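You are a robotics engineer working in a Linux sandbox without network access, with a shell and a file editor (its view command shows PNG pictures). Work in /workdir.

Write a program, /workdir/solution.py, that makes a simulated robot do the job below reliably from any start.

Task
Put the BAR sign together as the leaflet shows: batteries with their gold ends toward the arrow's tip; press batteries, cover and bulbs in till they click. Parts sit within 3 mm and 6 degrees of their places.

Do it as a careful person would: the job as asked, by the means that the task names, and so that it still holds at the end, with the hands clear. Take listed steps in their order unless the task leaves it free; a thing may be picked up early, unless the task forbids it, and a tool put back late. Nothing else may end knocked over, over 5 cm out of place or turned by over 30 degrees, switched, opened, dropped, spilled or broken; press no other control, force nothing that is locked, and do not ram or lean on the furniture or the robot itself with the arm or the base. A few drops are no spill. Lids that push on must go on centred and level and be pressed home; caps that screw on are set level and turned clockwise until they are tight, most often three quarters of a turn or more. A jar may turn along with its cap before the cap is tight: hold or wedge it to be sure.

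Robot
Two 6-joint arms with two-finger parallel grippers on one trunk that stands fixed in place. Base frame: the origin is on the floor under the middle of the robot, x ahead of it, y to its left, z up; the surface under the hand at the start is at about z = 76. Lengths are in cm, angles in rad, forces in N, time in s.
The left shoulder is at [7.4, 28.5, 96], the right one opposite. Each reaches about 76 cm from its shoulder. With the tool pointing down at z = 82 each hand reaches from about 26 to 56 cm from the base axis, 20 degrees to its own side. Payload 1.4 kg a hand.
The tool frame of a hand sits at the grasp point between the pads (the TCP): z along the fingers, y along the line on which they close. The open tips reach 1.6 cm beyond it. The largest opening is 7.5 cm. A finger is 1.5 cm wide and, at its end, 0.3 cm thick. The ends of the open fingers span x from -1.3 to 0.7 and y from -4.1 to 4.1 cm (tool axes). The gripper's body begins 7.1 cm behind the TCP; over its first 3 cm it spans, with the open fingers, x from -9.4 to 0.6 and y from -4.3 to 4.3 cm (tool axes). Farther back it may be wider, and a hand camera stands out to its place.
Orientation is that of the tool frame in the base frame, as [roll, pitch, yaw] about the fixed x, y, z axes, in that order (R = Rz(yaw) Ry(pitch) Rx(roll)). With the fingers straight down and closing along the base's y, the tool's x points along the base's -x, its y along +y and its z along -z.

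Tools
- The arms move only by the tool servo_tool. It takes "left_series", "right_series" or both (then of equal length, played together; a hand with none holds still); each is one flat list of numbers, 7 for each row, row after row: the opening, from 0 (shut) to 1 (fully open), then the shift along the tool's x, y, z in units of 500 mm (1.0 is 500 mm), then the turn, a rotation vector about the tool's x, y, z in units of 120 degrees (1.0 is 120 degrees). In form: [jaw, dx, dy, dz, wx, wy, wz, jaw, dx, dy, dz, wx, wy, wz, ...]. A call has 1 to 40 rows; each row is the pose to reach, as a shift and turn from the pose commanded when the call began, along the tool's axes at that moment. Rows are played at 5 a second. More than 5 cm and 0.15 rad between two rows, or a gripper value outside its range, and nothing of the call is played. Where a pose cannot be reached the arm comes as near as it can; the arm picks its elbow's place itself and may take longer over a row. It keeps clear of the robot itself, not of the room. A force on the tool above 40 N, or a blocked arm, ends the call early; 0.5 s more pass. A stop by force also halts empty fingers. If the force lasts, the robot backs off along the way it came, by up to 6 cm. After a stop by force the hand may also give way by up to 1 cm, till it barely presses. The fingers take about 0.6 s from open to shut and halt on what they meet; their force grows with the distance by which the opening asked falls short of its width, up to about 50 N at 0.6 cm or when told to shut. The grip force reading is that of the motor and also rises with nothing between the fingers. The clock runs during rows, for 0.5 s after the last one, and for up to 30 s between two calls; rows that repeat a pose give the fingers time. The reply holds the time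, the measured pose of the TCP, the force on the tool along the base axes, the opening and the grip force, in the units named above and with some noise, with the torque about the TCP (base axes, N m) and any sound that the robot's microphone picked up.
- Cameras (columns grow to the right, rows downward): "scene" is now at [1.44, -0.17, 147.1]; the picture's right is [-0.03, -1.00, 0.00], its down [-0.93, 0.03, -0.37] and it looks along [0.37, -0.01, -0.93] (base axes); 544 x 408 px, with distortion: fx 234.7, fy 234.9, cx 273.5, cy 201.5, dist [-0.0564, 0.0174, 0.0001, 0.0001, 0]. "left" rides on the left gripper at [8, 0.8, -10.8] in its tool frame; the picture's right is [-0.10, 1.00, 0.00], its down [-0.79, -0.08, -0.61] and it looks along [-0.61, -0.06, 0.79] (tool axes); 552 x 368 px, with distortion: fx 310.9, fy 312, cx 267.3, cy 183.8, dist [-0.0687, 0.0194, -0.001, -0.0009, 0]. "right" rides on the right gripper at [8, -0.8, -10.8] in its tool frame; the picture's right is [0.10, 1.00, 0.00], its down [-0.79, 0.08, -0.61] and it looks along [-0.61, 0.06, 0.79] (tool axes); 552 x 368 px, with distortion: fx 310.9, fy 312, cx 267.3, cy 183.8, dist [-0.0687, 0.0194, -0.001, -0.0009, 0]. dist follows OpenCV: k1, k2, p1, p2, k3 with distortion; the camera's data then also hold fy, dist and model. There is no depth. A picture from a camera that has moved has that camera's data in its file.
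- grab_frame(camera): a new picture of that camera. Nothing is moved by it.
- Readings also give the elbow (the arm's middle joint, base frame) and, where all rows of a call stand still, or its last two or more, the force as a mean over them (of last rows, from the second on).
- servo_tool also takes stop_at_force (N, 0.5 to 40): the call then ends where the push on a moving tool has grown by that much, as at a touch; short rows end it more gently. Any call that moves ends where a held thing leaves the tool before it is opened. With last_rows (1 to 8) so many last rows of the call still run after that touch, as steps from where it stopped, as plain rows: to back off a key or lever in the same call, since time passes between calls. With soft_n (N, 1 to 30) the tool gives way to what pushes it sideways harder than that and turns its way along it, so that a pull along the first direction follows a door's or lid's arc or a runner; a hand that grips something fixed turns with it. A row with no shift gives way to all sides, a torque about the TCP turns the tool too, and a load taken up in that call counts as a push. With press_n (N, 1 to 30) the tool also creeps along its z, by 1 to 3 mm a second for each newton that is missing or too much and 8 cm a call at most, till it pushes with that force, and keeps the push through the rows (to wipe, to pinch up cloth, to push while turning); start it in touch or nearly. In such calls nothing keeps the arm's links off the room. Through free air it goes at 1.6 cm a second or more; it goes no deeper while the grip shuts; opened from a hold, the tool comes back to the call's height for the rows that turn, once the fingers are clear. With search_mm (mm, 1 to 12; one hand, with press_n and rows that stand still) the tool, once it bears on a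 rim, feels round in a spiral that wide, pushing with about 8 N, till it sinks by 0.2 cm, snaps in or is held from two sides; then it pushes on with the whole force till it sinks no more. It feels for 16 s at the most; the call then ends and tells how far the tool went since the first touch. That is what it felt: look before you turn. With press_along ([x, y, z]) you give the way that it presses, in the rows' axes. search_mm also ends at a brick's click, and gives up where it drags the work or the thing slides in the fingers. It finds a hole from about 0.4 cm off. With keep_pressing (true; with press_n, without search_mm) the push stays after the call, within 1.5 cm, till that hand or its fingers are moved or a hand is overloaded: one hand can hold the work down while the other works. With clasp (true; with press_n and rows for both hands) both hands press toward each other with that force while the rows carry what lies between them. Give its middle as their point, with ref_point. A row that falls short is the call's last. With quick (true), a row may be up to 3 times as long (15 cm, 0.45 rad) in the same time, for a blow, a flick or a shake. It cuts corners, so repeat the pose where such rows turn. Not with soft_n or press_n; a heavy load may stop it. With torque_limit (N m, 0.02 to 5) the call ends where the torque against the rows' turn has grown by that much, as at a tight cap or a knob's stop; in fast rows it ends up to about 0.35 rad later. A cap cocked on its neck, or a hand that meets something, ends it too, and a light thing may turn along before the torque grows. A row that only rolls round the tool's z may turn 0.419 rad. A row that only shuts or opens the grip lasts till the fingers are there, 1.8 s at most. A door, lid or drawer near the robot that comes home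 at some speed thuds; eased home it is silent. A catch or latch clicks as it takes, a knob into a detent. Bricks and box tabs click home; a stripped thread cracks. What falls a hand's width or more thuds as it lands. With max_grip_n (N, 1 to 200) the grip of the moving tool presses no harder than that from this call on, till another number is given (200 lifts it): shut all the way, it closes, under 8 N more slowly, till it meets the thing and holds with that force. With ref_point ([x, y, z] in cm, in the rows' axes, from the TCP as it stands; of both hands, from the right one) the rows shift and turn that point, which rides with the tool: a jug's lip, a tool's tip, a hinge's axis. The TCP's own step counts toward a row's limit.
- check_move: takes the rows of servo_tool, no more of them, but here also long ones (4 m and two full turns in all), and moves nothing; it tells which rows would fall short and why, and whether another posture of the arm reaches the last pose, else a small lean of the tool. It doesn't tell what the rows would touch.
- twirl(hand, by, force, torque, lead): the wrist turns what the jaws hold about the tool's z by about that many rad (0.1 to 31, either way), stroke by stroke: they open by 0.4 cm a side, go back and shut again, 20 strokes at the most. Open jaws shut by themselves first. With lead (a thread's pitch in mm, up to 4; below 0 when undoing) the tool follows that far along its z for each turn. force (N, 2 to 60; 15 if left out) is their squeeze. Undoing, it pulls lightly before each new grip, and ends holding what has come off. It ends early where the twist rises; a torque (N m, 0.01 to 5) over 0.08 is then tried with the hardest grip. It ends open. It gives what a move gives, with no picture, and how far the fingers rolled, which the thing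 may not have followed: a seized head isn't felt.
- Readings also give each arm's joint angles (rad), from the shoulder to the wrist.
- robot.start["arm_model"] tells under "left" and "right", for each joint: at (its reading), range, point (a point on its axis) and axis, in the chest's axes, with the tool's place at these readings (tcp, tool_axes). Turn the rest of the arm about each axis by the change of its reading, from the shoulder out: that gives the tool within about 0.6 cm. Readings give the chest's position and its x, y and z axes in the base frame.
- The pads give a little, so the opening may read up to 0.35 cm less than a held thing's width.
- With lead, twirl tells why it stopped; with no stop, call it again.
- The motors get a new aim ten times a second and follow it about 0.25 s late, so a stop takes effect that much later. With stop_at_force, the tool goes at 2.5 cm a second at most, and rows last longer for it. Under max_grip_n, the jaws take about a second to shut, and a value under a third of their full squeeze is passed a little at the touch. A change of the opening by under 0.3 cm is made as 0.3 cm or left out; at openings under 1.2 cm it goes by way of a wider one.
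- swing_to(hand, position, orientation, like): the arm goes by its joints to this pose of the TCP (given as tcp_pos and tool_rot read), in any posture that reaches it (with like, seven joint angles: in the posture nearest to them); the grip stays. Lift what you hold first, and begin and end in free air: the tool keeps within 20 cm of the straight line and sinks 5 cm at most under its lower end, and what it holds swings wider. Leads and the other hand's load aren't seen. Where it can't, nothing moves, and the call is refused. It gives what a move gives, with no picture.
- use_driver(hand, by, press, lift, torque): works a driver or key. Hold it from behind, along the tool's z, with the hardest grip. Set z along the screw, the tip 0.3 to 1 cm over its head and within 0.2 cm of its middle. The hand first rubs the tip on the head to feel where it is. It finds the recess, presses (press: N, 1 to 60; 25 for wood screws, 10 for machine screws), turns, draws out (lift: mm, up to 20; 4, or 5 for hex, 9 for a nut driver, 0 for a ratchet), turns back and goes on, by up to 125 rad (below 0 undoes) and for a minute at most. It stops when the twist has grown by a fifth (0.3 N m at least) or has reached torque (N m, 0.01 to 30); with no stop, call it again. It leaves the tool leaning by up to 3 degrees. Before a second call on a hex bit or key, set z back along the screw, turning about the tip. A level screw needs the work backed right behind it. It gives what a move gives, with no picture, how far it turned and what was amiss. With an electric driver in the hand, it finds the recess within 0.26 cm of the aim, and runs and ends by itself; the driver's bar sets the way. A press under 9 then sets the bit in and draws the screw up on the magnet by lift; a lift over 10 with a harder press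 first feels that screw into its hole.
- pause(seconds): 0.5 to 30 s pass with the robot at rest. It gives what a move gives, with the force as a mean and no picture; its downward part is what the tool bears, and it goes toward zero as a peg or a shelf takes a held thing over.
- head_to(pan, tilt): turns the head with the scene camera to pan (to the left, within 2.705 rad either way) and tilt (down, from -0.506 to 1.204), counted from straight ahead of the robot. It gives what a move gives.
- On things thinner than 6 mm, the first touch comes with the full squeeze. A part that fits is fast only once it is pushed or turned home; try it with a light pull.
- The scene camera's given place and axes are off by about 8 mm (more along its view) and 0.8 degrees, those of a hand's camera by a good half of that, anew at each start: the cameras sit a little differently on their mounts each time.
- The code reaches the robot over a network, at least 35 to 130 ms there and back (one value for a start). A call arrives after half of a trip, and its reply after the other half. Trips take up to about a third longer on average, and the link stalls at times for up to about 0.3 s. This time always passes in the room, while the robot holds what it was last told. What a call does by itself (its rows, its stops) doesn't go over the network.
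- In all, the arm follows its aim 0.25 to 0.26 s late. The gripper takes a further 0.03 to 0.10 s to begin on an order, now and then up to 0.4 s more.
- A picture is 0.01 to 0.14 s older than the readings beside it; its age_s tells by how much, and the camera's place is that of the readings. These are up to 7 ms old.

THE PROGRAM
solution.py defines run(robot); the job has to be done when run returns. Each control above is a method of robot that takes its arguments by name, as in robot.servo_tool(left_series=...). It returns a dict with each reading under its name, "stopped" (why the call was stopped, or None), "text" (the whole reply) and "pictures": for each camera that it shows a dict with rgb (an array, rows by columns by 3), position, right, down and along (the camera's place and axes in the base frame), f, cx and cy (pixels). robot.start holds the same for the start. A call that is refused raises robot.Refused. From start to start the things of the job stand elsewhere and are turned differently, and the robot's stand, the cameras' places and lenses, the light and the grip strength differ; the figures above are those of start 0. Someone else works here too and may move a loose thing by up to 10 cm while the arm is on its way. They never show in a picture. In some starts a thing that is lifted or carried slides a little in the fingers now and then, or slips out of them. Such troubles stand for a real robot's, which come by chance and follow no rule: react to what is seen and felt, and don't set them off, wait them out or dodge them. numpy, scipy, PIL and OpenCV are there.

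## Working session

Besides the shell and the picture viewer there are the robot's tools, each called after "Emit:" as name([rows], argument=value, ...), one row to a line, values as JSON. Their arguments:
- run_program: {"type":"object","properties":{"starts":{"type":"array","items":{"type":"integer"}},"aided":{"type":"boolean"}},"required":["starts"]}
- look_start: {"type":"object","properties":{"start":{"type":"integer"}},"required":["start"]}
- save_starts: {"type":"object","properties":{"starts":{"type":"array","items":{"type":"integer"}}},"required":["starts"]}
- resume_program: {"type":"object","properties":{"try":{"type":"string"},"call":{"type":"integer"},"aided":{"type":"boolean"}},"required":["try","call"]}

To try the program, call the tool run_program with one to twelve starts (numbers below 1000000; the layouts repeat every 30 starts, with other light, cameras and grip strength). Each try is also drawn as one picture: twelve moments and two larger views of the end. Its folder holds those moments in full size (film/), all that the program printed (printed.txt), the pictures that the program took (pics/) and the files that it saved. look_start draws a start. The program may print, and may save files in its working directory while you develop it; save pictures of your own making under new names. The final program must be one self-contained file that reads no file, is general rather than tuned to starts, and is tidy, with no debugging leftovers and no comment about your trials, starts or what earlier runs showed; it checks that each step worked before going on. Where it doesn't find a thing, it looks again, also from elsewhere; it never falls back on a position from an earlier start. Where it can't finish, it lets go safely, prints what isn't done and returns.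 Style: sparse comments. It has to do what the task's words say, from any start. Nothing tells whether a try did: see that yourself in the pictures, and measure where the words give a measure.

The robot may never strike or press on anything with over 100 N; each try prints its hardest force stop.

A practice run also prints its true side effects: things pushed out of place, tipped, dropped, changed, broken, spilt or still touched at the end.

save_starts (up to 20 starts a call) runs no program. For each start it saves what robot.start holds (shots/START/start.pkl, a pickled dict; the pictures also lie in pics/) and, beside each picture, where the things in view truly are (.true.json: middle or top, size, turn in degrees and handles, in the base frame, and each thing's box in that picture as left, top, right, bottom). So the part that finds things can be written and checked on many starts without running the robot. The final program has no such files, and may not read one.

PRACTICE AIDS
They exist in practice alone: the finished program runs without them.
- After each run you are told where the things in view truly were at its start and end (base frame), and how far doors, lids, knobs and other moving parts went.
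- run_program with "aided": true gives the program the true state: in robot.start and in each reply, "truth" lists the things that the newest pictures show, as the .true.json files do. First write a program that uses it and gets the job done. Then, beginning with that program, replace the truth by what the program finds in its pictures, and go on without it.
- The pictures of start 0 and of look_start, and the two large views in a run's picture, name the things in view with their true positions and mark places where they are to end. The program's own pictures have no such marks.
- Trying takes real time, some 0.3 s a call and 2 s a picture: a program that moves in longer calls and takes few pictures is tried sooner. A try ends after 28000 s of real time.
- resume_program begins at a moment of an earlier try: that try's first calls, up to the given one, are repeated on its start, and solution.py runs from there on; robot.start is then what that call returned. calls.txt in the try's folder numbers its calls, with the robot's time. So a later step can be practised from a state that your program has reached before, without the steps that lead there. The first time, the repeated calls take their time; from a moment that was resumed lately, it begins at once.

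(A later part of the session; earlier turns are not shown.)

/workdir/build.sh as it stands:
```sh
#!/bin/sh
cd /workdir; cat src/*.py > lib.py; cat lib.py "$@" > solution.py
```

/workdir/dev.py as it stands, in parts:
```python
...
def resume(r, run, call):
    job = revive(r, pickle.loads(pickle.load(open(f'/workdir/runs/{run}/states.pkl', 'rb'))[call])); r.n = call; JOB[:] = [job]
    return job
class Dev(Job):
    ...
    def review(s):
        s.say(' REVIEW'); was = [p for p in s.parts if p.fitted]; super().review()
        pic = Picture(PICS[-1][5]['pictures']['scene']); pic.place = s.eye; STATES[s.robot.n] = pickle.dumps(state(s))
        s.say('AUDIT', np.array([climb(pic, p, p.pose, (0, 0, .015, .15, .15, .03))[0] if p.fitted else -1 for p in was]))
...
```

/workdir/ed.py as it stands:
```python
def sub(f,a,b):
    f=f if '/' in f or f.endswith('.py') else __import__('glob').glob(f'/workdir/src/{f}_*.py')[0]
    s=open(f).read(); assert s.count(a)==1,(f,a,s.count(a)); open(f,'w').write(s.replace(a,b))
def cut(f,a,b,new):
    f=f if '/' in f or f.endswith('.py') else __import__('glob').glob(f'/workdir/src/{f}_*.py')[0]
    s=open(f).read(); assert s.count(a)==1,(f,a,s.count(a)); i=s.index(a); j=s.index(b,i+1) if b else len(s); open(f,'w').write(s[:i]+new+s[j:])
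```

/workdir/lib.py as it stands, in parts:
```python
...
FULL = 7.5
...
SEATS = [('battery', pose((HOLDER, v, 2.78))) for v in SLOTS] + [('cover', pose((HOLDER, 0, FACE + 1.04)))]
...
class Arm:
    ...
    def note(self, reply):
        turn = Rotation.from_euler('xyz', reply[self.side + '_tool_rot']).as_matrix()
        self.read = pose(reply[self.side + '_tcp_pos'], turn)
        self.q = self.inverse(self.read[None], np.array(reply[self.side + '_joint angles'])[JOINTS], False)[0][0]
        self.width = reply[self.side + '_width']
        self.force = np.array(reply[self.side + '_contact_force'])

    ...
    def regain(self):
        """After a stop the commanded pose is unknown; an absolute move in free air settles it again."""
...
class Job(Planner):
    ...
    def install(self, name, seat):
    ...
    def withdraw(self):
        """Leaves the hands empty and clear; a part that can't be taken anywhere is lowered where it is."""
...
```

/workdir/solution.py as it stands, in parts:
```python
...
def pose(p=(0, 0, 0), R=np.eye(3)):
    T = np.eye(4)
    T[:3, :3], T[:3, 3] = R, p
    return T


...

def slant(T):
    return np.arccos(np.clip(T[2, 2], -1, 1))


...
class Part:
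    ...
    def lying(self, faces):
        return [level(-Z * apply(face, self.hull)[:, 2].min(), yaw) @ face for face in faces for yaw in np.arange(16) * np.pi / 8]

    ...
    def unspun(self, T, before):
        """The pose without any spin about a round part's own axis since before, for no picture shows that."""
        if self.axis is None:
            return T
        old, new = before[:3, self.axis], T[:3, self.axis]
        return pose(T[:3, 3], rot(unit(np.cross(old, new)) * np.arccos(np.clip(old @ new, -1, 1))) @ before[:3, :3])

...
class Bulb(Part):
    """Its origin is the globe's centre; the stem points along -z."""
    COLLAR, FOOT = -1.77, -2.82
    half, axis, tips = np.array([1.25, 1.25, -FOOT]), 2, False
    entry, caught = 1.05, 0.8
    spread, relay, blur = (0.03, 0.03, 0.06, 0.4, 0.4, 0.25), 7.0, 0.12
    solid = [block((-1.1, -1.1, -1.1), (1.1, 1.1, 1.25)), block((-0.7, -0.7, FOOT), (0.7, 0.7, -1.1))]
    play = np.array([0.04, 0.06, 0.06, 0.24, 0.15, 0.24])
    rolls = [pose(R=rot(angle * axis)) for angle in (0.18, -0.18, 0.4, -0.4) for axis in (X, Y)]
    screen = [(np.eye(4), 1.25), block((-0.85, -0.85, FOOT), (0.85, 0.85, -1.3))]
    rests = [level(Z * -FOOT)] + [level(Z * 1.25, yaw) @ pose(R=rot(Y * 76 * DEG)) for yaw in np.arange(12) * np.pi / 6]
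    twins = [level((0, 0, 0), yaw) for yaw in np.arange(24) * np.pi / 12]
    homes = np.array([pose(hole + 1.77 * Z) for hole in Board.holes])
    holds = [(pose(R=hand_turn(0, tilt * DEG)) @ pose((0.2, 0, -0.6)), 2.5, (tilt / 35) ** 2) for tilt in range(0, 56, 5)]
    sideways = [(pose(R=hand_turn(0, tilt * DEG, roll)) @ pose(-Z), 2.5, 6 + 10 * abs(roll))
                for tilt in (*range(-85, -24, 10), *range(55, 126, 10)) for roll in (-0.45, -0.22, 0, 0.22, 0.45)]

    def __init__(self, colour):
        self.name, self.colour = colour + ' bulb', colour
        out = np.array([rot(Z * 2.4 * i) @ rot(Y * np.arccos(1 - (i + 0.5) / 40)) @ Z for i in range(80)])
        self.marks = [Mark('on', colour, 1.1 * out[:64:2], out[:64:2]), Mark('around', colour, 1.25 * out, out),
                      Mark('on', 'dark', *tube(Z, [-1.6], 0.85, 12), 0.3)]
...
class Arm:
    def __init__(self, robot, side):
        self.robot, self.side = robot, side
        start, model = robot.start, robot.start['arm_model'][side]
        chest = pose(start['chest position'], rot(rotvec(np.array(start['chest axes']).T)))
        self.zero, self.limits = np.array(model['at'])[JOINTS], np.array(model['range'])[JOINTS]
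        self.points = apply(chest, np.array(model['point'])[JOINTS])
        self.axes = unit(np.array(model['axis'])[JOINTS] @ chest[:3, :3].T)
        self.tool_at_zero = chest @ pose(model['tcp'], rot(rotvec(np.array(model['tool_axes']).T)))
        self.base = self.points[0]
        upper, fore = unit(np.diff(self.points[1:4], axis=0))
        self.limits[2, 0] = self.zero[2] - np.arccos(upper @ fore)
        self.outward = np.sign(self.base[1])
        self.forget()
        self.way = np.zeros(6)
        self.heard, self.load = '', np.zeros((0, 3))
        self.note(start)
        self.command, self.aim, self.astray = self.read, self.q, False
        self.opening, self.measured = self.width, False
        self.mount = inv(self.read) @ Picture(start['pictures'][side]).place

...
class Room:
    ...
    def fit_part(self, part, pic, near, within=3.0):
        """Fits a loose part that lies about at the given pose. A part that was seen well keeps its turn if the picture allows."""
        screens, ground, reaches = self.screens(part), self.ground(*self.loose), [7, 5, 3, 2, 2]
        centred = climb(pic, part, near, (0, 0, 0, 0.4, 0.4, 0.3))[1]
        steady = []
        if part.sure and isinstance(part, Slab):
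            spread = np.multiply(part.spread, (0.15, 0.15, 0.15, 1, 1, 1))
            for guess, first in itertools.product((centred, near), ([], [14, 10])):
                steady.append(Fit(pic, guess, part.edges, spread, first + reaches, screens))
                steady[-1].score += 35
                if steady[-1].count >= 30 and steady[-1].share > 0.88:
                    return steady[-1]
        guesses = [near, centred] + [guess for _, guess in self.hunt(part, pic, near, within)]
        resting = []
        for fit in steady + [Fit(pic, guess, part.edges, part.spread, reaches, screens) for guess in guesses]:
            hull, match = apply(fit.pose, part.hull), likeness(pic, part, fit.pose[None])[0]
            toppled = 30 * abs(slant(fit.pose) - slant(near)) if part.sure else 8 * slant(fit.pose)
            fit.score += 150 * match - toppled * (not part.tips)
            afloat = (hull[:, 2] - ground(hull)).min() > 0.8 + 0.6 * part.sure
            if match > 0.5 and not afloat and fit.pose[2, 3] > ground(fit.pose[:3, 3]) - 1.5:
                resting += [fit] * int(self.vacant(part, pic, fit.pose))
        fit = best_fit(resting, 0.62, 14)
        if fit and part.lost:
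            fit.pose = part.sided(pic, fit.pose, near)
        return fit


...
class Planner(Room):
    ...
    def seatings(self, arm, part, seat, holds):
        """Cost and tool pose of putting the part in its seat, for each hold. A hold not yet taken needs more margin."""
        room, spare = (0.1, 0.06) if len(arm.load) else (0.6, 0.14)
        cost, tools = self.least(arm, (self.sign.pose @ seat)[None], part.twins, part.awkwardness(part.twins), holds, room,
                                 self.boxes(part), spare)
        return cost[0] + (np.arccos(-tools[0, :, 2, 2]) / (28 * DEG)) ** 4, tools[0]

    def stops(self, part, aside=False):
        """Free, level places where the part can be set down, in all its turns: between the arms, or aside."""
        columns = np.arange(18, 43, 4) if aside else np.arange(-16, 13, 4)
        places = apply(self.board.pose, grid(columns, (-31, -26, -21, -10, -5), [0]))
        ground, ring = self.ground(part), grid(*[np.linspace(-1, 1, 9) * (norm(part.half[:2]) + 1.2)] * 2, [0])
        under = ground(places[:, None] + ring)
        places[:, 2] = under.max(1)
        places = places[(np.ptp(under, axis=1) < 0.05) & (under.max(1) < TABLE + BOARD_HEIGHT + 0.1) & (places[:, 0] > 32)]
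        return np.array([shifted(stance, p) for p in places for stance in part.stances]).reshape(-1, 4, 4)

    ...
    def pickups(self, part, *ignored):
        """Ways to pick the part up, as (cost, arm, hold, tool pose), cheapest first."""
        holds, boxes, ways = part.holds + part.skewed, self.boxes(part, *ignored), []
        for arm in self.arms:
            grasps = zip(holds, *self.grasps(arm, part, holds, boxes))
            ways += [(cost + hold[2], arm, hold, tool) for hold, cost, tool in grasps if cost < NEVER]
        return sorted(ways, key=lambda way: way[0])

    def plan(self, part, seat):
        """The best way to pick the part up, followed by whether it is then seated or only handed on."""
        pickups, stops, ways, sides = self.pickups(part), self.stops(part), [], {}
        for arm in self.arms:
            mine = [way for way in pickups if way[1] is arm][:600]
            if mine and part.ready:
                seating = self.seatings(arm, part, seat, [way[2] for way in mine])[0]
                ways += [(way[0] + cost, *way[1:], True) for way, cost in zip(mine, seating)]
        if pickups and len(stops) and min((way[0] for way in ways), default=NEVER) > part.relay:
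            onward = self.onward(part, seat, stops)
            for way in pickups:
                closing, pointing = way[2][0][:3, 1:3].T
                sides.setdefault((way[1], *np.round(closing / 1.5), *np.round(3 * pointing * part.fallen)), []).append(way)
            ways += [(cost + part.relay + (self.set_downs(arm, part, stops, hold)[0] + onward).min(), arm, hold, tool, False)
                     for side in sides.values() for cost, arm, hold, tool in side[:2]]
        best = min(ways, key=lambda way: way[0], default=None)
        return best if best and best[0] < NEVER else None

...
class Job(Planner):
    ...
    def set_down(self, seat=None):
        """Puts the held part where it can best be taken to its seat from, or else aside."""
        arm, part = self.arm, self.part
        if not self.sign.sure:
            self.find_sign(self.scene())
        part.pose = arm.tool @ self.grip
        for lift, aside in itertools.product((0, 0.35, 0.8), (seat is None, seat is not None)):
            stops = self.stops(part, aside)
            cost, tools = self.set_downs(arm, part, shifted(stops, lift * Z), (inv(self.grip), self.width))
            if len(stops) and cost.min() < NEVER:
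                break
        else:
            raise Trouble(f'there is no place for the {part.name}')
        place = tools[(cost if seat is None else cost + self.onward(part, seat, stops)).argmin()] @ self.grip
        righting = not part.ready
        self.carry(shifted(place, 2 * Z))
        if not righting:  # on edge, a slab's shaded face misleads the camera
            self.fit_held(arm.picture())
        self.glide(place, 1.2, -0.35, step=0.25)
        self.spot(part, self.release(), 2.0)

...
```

```bash
cd /workdir && python3 - <<'E'
from ed import *
sub('a','''def slant(T):
    return np.arccos(np.clip(T[2, 2], -1, 1))
''','''def bend(a, b):
    """The angle between unit vectors."""
    return np.arccos(np.clip((a * b).sum(-1), -1, 1))


def slant(T):
    return bend(T[:3, 2], Z)
''')
sub('d',"np.arccos(np.clip(old @ new, -1, 1))","bend(old, new)")
sub('e',"np.arccos(upper @ fore)","bend(upper, fore)")
sub('g',"np.arccos(-tools[0, :, 2, 2])","bend(tools[0, :, :3, 2], -Z)")
sub('d','''    """Its origin is the globe's centre; the stem points along -z."""''','''    """Its origin is the globe's centre; the stem points along -z. The hand leans so that its camera sees the stem."""''')
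sub('d',"(tilt / 35) ** 2) for tilt in range(0, 56, 5)]","(tilt / 35) ** 2) for tilt in range(10, 56, 5)]")
sub('f',"toppled = 30 * abs(slant(fit.pose) - slant(near)) if part.sure else 8 * slant(fit.pose)","toppled = 30 * min(bend(fit.pose[:3, 2], near[:3, 2]), 1.3) if part.sure else 8 * slant(fit.pose)")
sub('g','''    def stops(self, part, aside=False):
        """Free, level places where the part can be set down, in all its turns: between the arms, or aside."""''','''    def stops(self, part, stances, aside=False):
        """Free, level places where the part can be set down, in each stance: between the arms, or aside."""''')
sub('g',"for stance in part.stances])","for stance in stances])")
sub('g',"self.pickups(part), self.stops(part), [], {}","self.pickups(part), self.stops(part, part.stances), [], {}")
sub('h','''        """Puts the held part where it can best be taken to its seat from, or else aside."""''','''        """Puts the held part where it can best be taken to its seat from, or else aside; at worst, leaning as it is held."""''')
sub('h','''        for lift, aside in itertools.product((0, 0.35, 0.8), (seat is None, seat is not None)):
            stops = self.stops(part, aside)
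''','''        choices = part.stances, part.lying([pose(R=part.pose[:3, :3])])
        for stances, lift, aside in itertools.product(choices, (0, 0.35, 0.8), (seat is None, seat is not None)):
            stops = self.stops(part, stances, aside)
''')
E
grep -n "stops(" src/*.py dev.py; ./build.sh; awk 'length>130' solution.py; python3 replay59.py 056_start59 59 2>&1 | cut -c1-200 | tail; grep -n "" runs/048_start76/out.txt | sed -n '/376  spot/,+25p' | cut -c1-200;  grep -n "" runs/048_start73/out.txt | sed -n '/242  spot/,+25p' | cut -c1-200
```

```text
src/g_plan.py:71:    def stops(self, part, stances, aside=False):
src/g_plan.py:118:        pickups, stops, ways, sides = self.pickups(part), self.stops(part, part.stances), [], {}
src/h_job.py:205:            stops = self.stops(part, stances, aside)
510  spot yellow bulb 43/0.98 [35.83  0.67 77.6 ] y74 t77 
511   landed [-0.  0. -0.]
   pic 514 differs [ 0.44 -0.15 -0.27] [-1.6  0.9  6.8]
514   held 19/0.73 d[-0.22 -0.   -0.08] [0. 0. 0.] w2.45 at [-0.22 -0.    0.92]
   pic 520 differs [16.16 19.43 15.79] [ -12.6  -14.2 -158.8]
ended Trouble('the sign is not where it was')
[[ 0.82  0.    0.57 -0.22]
 [ 0.   -1.    0.   -0.  ]
 [ 0.57 -0.   -0.82  0.92]
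 [ 0.    0.    0.    1.  ]] [35.85  0.91 81.7 ] y46 t76
184:376  spot yellow bulb 56/0.78 [ 36.88 -12.54  77.43] y-45 t77 T[35.5, -13.2, 77.1] y-98 t77
185:376 ADVANCE yellow bulb [-8.5  5. ] t 708 real 1271
186:376  plan yellow bulb 13.6 right tilt 27 span 2.5 direct False
187:378  spot yellow bulb 65/0.90 [ 36.97 -12.64  77.68] y-46 t78 T[35.5, -13.2, 77.1] y-98 t77
188:379   landed [-0.05 -0.07 -0.15]
189:382   held 48/0.91 d[-0.06  0.02 -0.01] [-0.5  1.8  0.6] w2.38 at [-0.18  0.02  0.46]
190:382  set down 
191:384   held 47/0.87 d[-0.02 -0.02  0.04] [-0.2 -0.3  0.3] w2.38 at [-0.19 -0.    0.51]
192:390  spot yellow bulb 72/1.00 [51.74  4.58 80.13] y0 t0 T[50.9, 3.8, 79.2] y15 t0
193:390 ADVANCE yellow bulb [-8.5  5. ] t 737 real 1323
194:390  plan yellow bulb 4.1 left tilt 35 span 2.5 direct True
195:393  spot yellow bulb 66/0.94 [51.94  4.98 80.38] y0 t1 T[50.9, 3.8, 79.2] y15 t0
196:394   landed [ 0.04 -0.11  0.08]
197:397   held 46/0.87 d[-0.16 -0.02  0.18] [ 1.1 -1.1 -0.8] w2.36 at [-0.25 -0.02  0.79]
198:399   obs [-0.3  -0.19  3.46] [-0.3  1.2  0.2] sign 257/0.95 held 51/0.96 d[-0.01 -0.   -0.03] [ 0.1  0.6 -0. ] w2.36 T[65.6, 28.4, 84.7] y46 t1
199:401   obs [-0.08  0.06  1.28] [0.1 0.8 0.1] sign 265/0.87 held 49/0.92 d[ 0.   -0.    0.01] [-0.   0.5  0. ] w2.36 T[65.9, 28.7, 82.5] y46 t1
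200:404   obs [ 0.01 -0.03  0.07] [ 0.6 -1.  -0.2] sign 255/0.81 held 31/0.79 d[-0.01  0.01  0.01] [-0.5 -1.2  0.3] w2.36 T[66.0, 28.6, 81.3] y45 t0
201:    406 servo l 6  [65.04 28.3  81.71] F [-0.6  0.7 16. ] w 2.36  snap
202:406   pressed True
203:411 ADVANCE yellow bulb [15.  0.] t 779 real 1400
204:414  spot yellow bulb 50/0.96 [ 56.13 -15.45  80.82] y-81 t0 T[54.7, -16.5, 79.9] y-90 t0
205:414  plan yellow bulb 9.7 right tilt 45 span 2.5 direct True
206:416  spot yellow bulb 55/0.95 [ 55.56 -15.55  80.62] y-0 t1 T[54.7, -16.5, 79.9] y-90 t0
207:418  spot yellow bulb 49/0.96 [ 55.38 -15.51  80.66] y-84 t1 T[54.7, -16.5, 79.9] y-90 t0
208:419   landed [-0.05 -0.1  -0.02]
209:422   held 50/0.94 d[-0.16  0.01  0.09] [ 0.3  1.9 -0.3] w2.38 at [-0.41  0.01  0.7 ]
116:242  spot white bulb 61/0.85 [ 34.33 -14.57  77.55] y116 t77 T[34.6, -16.0, 77.1] y85 t77
117:242 ADVANCE white bulb [0. 5.] t 438 real 778
118:242  plan white bulb 10.4 right tilt 42 span 2.5 direct False
119:244  spot white bulb 69/0.96 [ 34.43 -14.24  77.9 ] y117 t78 T[34.6, -16.0, 77.1] y85 t77
120:246   landed [-0.01  0.14  0.82]
121:Trying again: a finger met something.
122:247  REVIEW
123:249 board [55.76 -3.87 77.2 ] y-89 t0 sign [55.53 16.65 77.2 ] y-89 t0
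124:249 AUDIT [0.4  0.4  0.87 0.93 0.86 0.87]
125:249 ADVANCE white bulb [0. 5.] t 455 real 805
126:251  spot white bulb 67/0.93 [ 34.24 -14.45  77.24] y116 t77 T[34.6, -16.0, 77.1] y85 t77
127:251  plan white bulb 12.4 right tilt 27 span 2.5 direct False
128:253  spot white bulb 59/0.82 [ 34.37 -14.42  77.42] y117 t77 T[34.6, -16.0, 77.1] y85 t77
129:255   landed [ 0.08 -0.04  0.21]
130:258   held 43/0.84 d[ 0.19  0.02 -0.24] [-0.3  2.9  0.4] w2.36 at [-0.17  0.02  0.51]
131:258  set down 
132:260   held 39/0.75 d[ 0.03 -0.01 -0.01] [-0.2 10.6  0.2] w2.34 at [-0.14  0.01  0.5 ]
133:266  spot white bulb 51/0.71 [46.42  0.03 80.09] y-6 t1 T[46.8, -1.2, 79.2] y5 t0
134:266 ADVANCE white bulb [0. 5.] t 494 real 878
135:266  plan white bulb 2.2 left tilt 30 span 2.5 direct True
136:269  spot white bulb 65/0.93 [46.43  0.21 80.37] y-2 t1 T[46.8, -1.2, 79.2] y5 t0
137:270   landed [-0.03 -0.04 -0.04]
138:273   held 49/0.94 d[-0.05 -0.02  0.15] [-0.7 -1.4  0.4] w2.38 at [-0.26 -0.02  0.72]
139:275   obs [-0.05  0.21  3.62] [0.8 0.6 0.1] sign 346/0.92 held 48/0.92 d[-0.01  0.   -0.05] [-0.4  0.7  0.2] w2.38 T[60.9, 15.3, 84.9] y21 t1
140:277   obs [0.02 0.02 1.46] [ 1.8 -0.3  0.2] sign 361/0.87 held 40/0.82 d[0.02 0.04 0.04] [-1.7 -0.1  1. ] w2.36 T[60.9, 15.2, 82.8] y21 t5
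141:280   obs [0.18 0.06 1.  ] [5.6 2.6 0.2] sign 370/0.84 held 38/0.93 d[-0.05 -0.07  0.01] [-4.4  4.2  2.2] w2.36 T[61.0, 15.3, 82.3] y21 t3
```

```bash
cd /workdir && cat > xr.py <<'E'
def main(r):
    job = resume(r, 'Q056_start59', 507)
    for arm in job.arms:
        arm.note(r.start); arm.astray = True; arm.opening = FULL; arm.regain()
    job.install(*SEATS[-1]); job.review(); job.withdraw()
E
./build.sh dev.py xr.py
```

```text
(no output)
```

Emit:
resume_program(try="056_start59", call=457, aided=true)

```text
start 59: the program ran to its end; ended at 890 s after 28 calls; force stops 0; side effects: none; picture: runs/058_start59/film.png
truly, at the start (base frame, cm): cream letter tile middle [64.8, -27.7, 78.2], turned -129.0 degrees; yellow letter tile middle [59.1, -18.4, 78.2], turned 163.0 degrees; teal letter tile middle [56.7, -40.0, 78.2], turned -90.0 degrees; yellow globe bulb middle [43.9, -21.5, 79.9], turned -90.0 degrees; yellow globe bulb middle [49.7, -21.5, 79.9], turned -90.0 degrees; white globe bulb middle [43.9, -33.5, 79.9], turned -90.0 degrees; white globe bulb middle [49.7, -33.5, 79.9], turned -90.0 degrees; yellow globe bulb middle [49.7, -27.5, 79.9], turned -90.0 degrees; yellow globe bulb middle [49.7, -39.5, 79.9], turned -90.0 degrees; white globe bulb middle [43.9, -39.5, 79.9], turned -90.0 degrees; yellow globe bulb middle [43.9, -27.5, 79.9], turned -90.0 degrees; battery middle [40.9, 18.3, 77.9], turned -66.0 degrees; battery middle [36.9, 24.6, 76.7], turned -23.0 degrees; battery cover middle [66.3, -37.0, 78.2], turned -90.0 degrees; blunt pencil middle [42.5, -65.1, 76.4], turned -91.0 degrees; blunt pencil middle [44.7, -65.1, 76.4], turned -90.0 degrees
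truly, at the end (base frame, cm): cream letter tile middle [55.9, 21.0, 80.0], turned -90.0 degrees; yellow letter tile middle [56.0, 15.6, 80.0], turned -89.0 degrees; teal letter tile middle [55.9, 10.1, 80.0], turned -90.0 degrees; yellow globe bulb middle [61.9, 5.6, 81.2], turned -28.0 degrees; yellow globe bulb middle [55.9, 0.2, 81.2], turned -74.0 degrees; white globe bulb middle [61.0, 15.2, 81.2], turned -13.0 degrees; white globe bulb middle [51.0, 15.2, 81.2], turned 16.0 degrees; yellow globe bulb middle [49.9, 5.6, 81.2], turned -44.0 degrees; yellow globe bulb middle [51.0, 23.7, 81.2], turned -44.0 degrees; white globe bulb middle [55.9, 5.0, 81.2], turned 0.0 degrees; yellow globe bulb middle [61.0, 23.7, 81.2], turned -13.0 degrees; battery cover middle [56.0, 28.5, 80.1], turned 90.0 degrees; teal t-shirt middle [29.1, 68.9, 79.1], its own corners (two of the hem, then the upper outer ends) [[25.9, 67.8, 76.9], [28.5, 67.1, 76.1], [34.9, 60.3, 76.1], [26.4, 78.9, 76.2]], the middle of its top edge [33.5, 70.6, 76.2], 21% lying open; blunt pencil middle [42.5, -65.1, 76.4], turned -91.0 degrees; blunt pencil middle [44.7, -65.1, 76.4], turned -90.0 degrees; folded booklet middle [51.0, 58.0, 76.1], turned 5.0 degrees
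truly, parts that move: coin tube rack slides from 0 (shut) to 40 (open) mm: -0 at the start, -0 to -0 on the way, -0 at the end; coin sorter crank turns from 0 (shut) to 360 (open) degrees: -0 at the start, -0 to -0 on the way, -0 at the end
```

```bash
cd /workdir && cat runs/058_start59/out.txt | cut -c1-210; tail -c 300 solution.py
```

```text
509 ADVANCE yellow bulb [-8.5 -5. ] t 831 real 3
509  plan yellow bulb 9.6 left tilt 42 span 2.5 direct True
512  spot yellow bulb 43/0.98 [35.72  0.66 77.7 ] y74 t77 T[34.1, -0.3, 77.1] y151 t77
513   landed [ 0.02  0.09 -0.04]
516   held 20/0.87 d[-0.17 -0.01  0.12] [ 0. -0.  0.] w2.31 at [-0.26 -0.01  1.15]
519   obs [ 0.63 -0.35  3.47] [ 0.6 -0.7  0.5] sign 380/0.98 held 22/0.92 d[ 0.01  0.01 -0.01] [ 0. -0.  0.] w2.31 T[51.6, 23.3, 84.8] y-44 t3
521   obs [-0.1   0.04  2.39] [0.  0.1 0. ] sign 364/0.98 held 22/0.96 d[ 0.01  0.   -0.01] [0. 0. 0.] w2.31 T[50.8, 23.7, 83.7] y-44 t2
523   obs [-0.09 -0.09  1.66] [-0.1  0.2  0. ] sign 347/0.97 held 19/0.86 d[-0.  0.  0.] [0. 0. 0.] w2.31 T[50.9, 23.6, 82.9] y-44 t2
526   obs [-0.03  0.05  0.1 ] [ 0.1  0.  -0.2] sign 310/0.97 held 22/0.96 d[ 0.01 -0.02 -0.04] [0. 0. 0.] w2.31 T[50.9, 23.7, 81.3] y-44 t2
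    528 servo l 5  [51.08 25.25 83.  ] F [ 3.8  0.3 15.4] w 2.31  snap
528   pressed True
533  REVIEW
535 board [57.24 -5.5  77.2 ] y-90 t0 sign [57.43 15.39 77.2 ] y-90 t0
535 AUDIT [0.4  0.4  0.89 0.95 0.86 0.89 0.99 0.96 0.98 0.98 0.96 0.97 0.98 0.97]
TATES); sys.stdout = out
def fresh(r):
    job = Dev(r); JOB[:] = [job]; return job
def main(r):
    job = resume(r, 'Q056_start59', 507)
    for arm in job.arms:
        arm.note(r.start); arm.astray = True; arm.opening = FULL; arm.regain()
    job.install(*SEATS[-1]); job.review(); job.withdraw()
```

```bash
cd /workdir && ./build.sh && cp -r src src_bak_058 && cp solution.py solution_058.py && awk 'length>130' solution.py; tail -12 solution.py
```

```text
                print(f'While withdrawing: {trouble}.')


def run(robot):
    job = Job(robot)
    try:
        job.assemble()
    except (*SETBACKS, robot.Refused) as trouble:
        print(f'Giving up: {trouble}.')
    job.withdraw()
    missing = [part.name for part in job.loose]
    print('Not done: ' + ', '.join(missing) if missing else 'The sign is assembled.')
```

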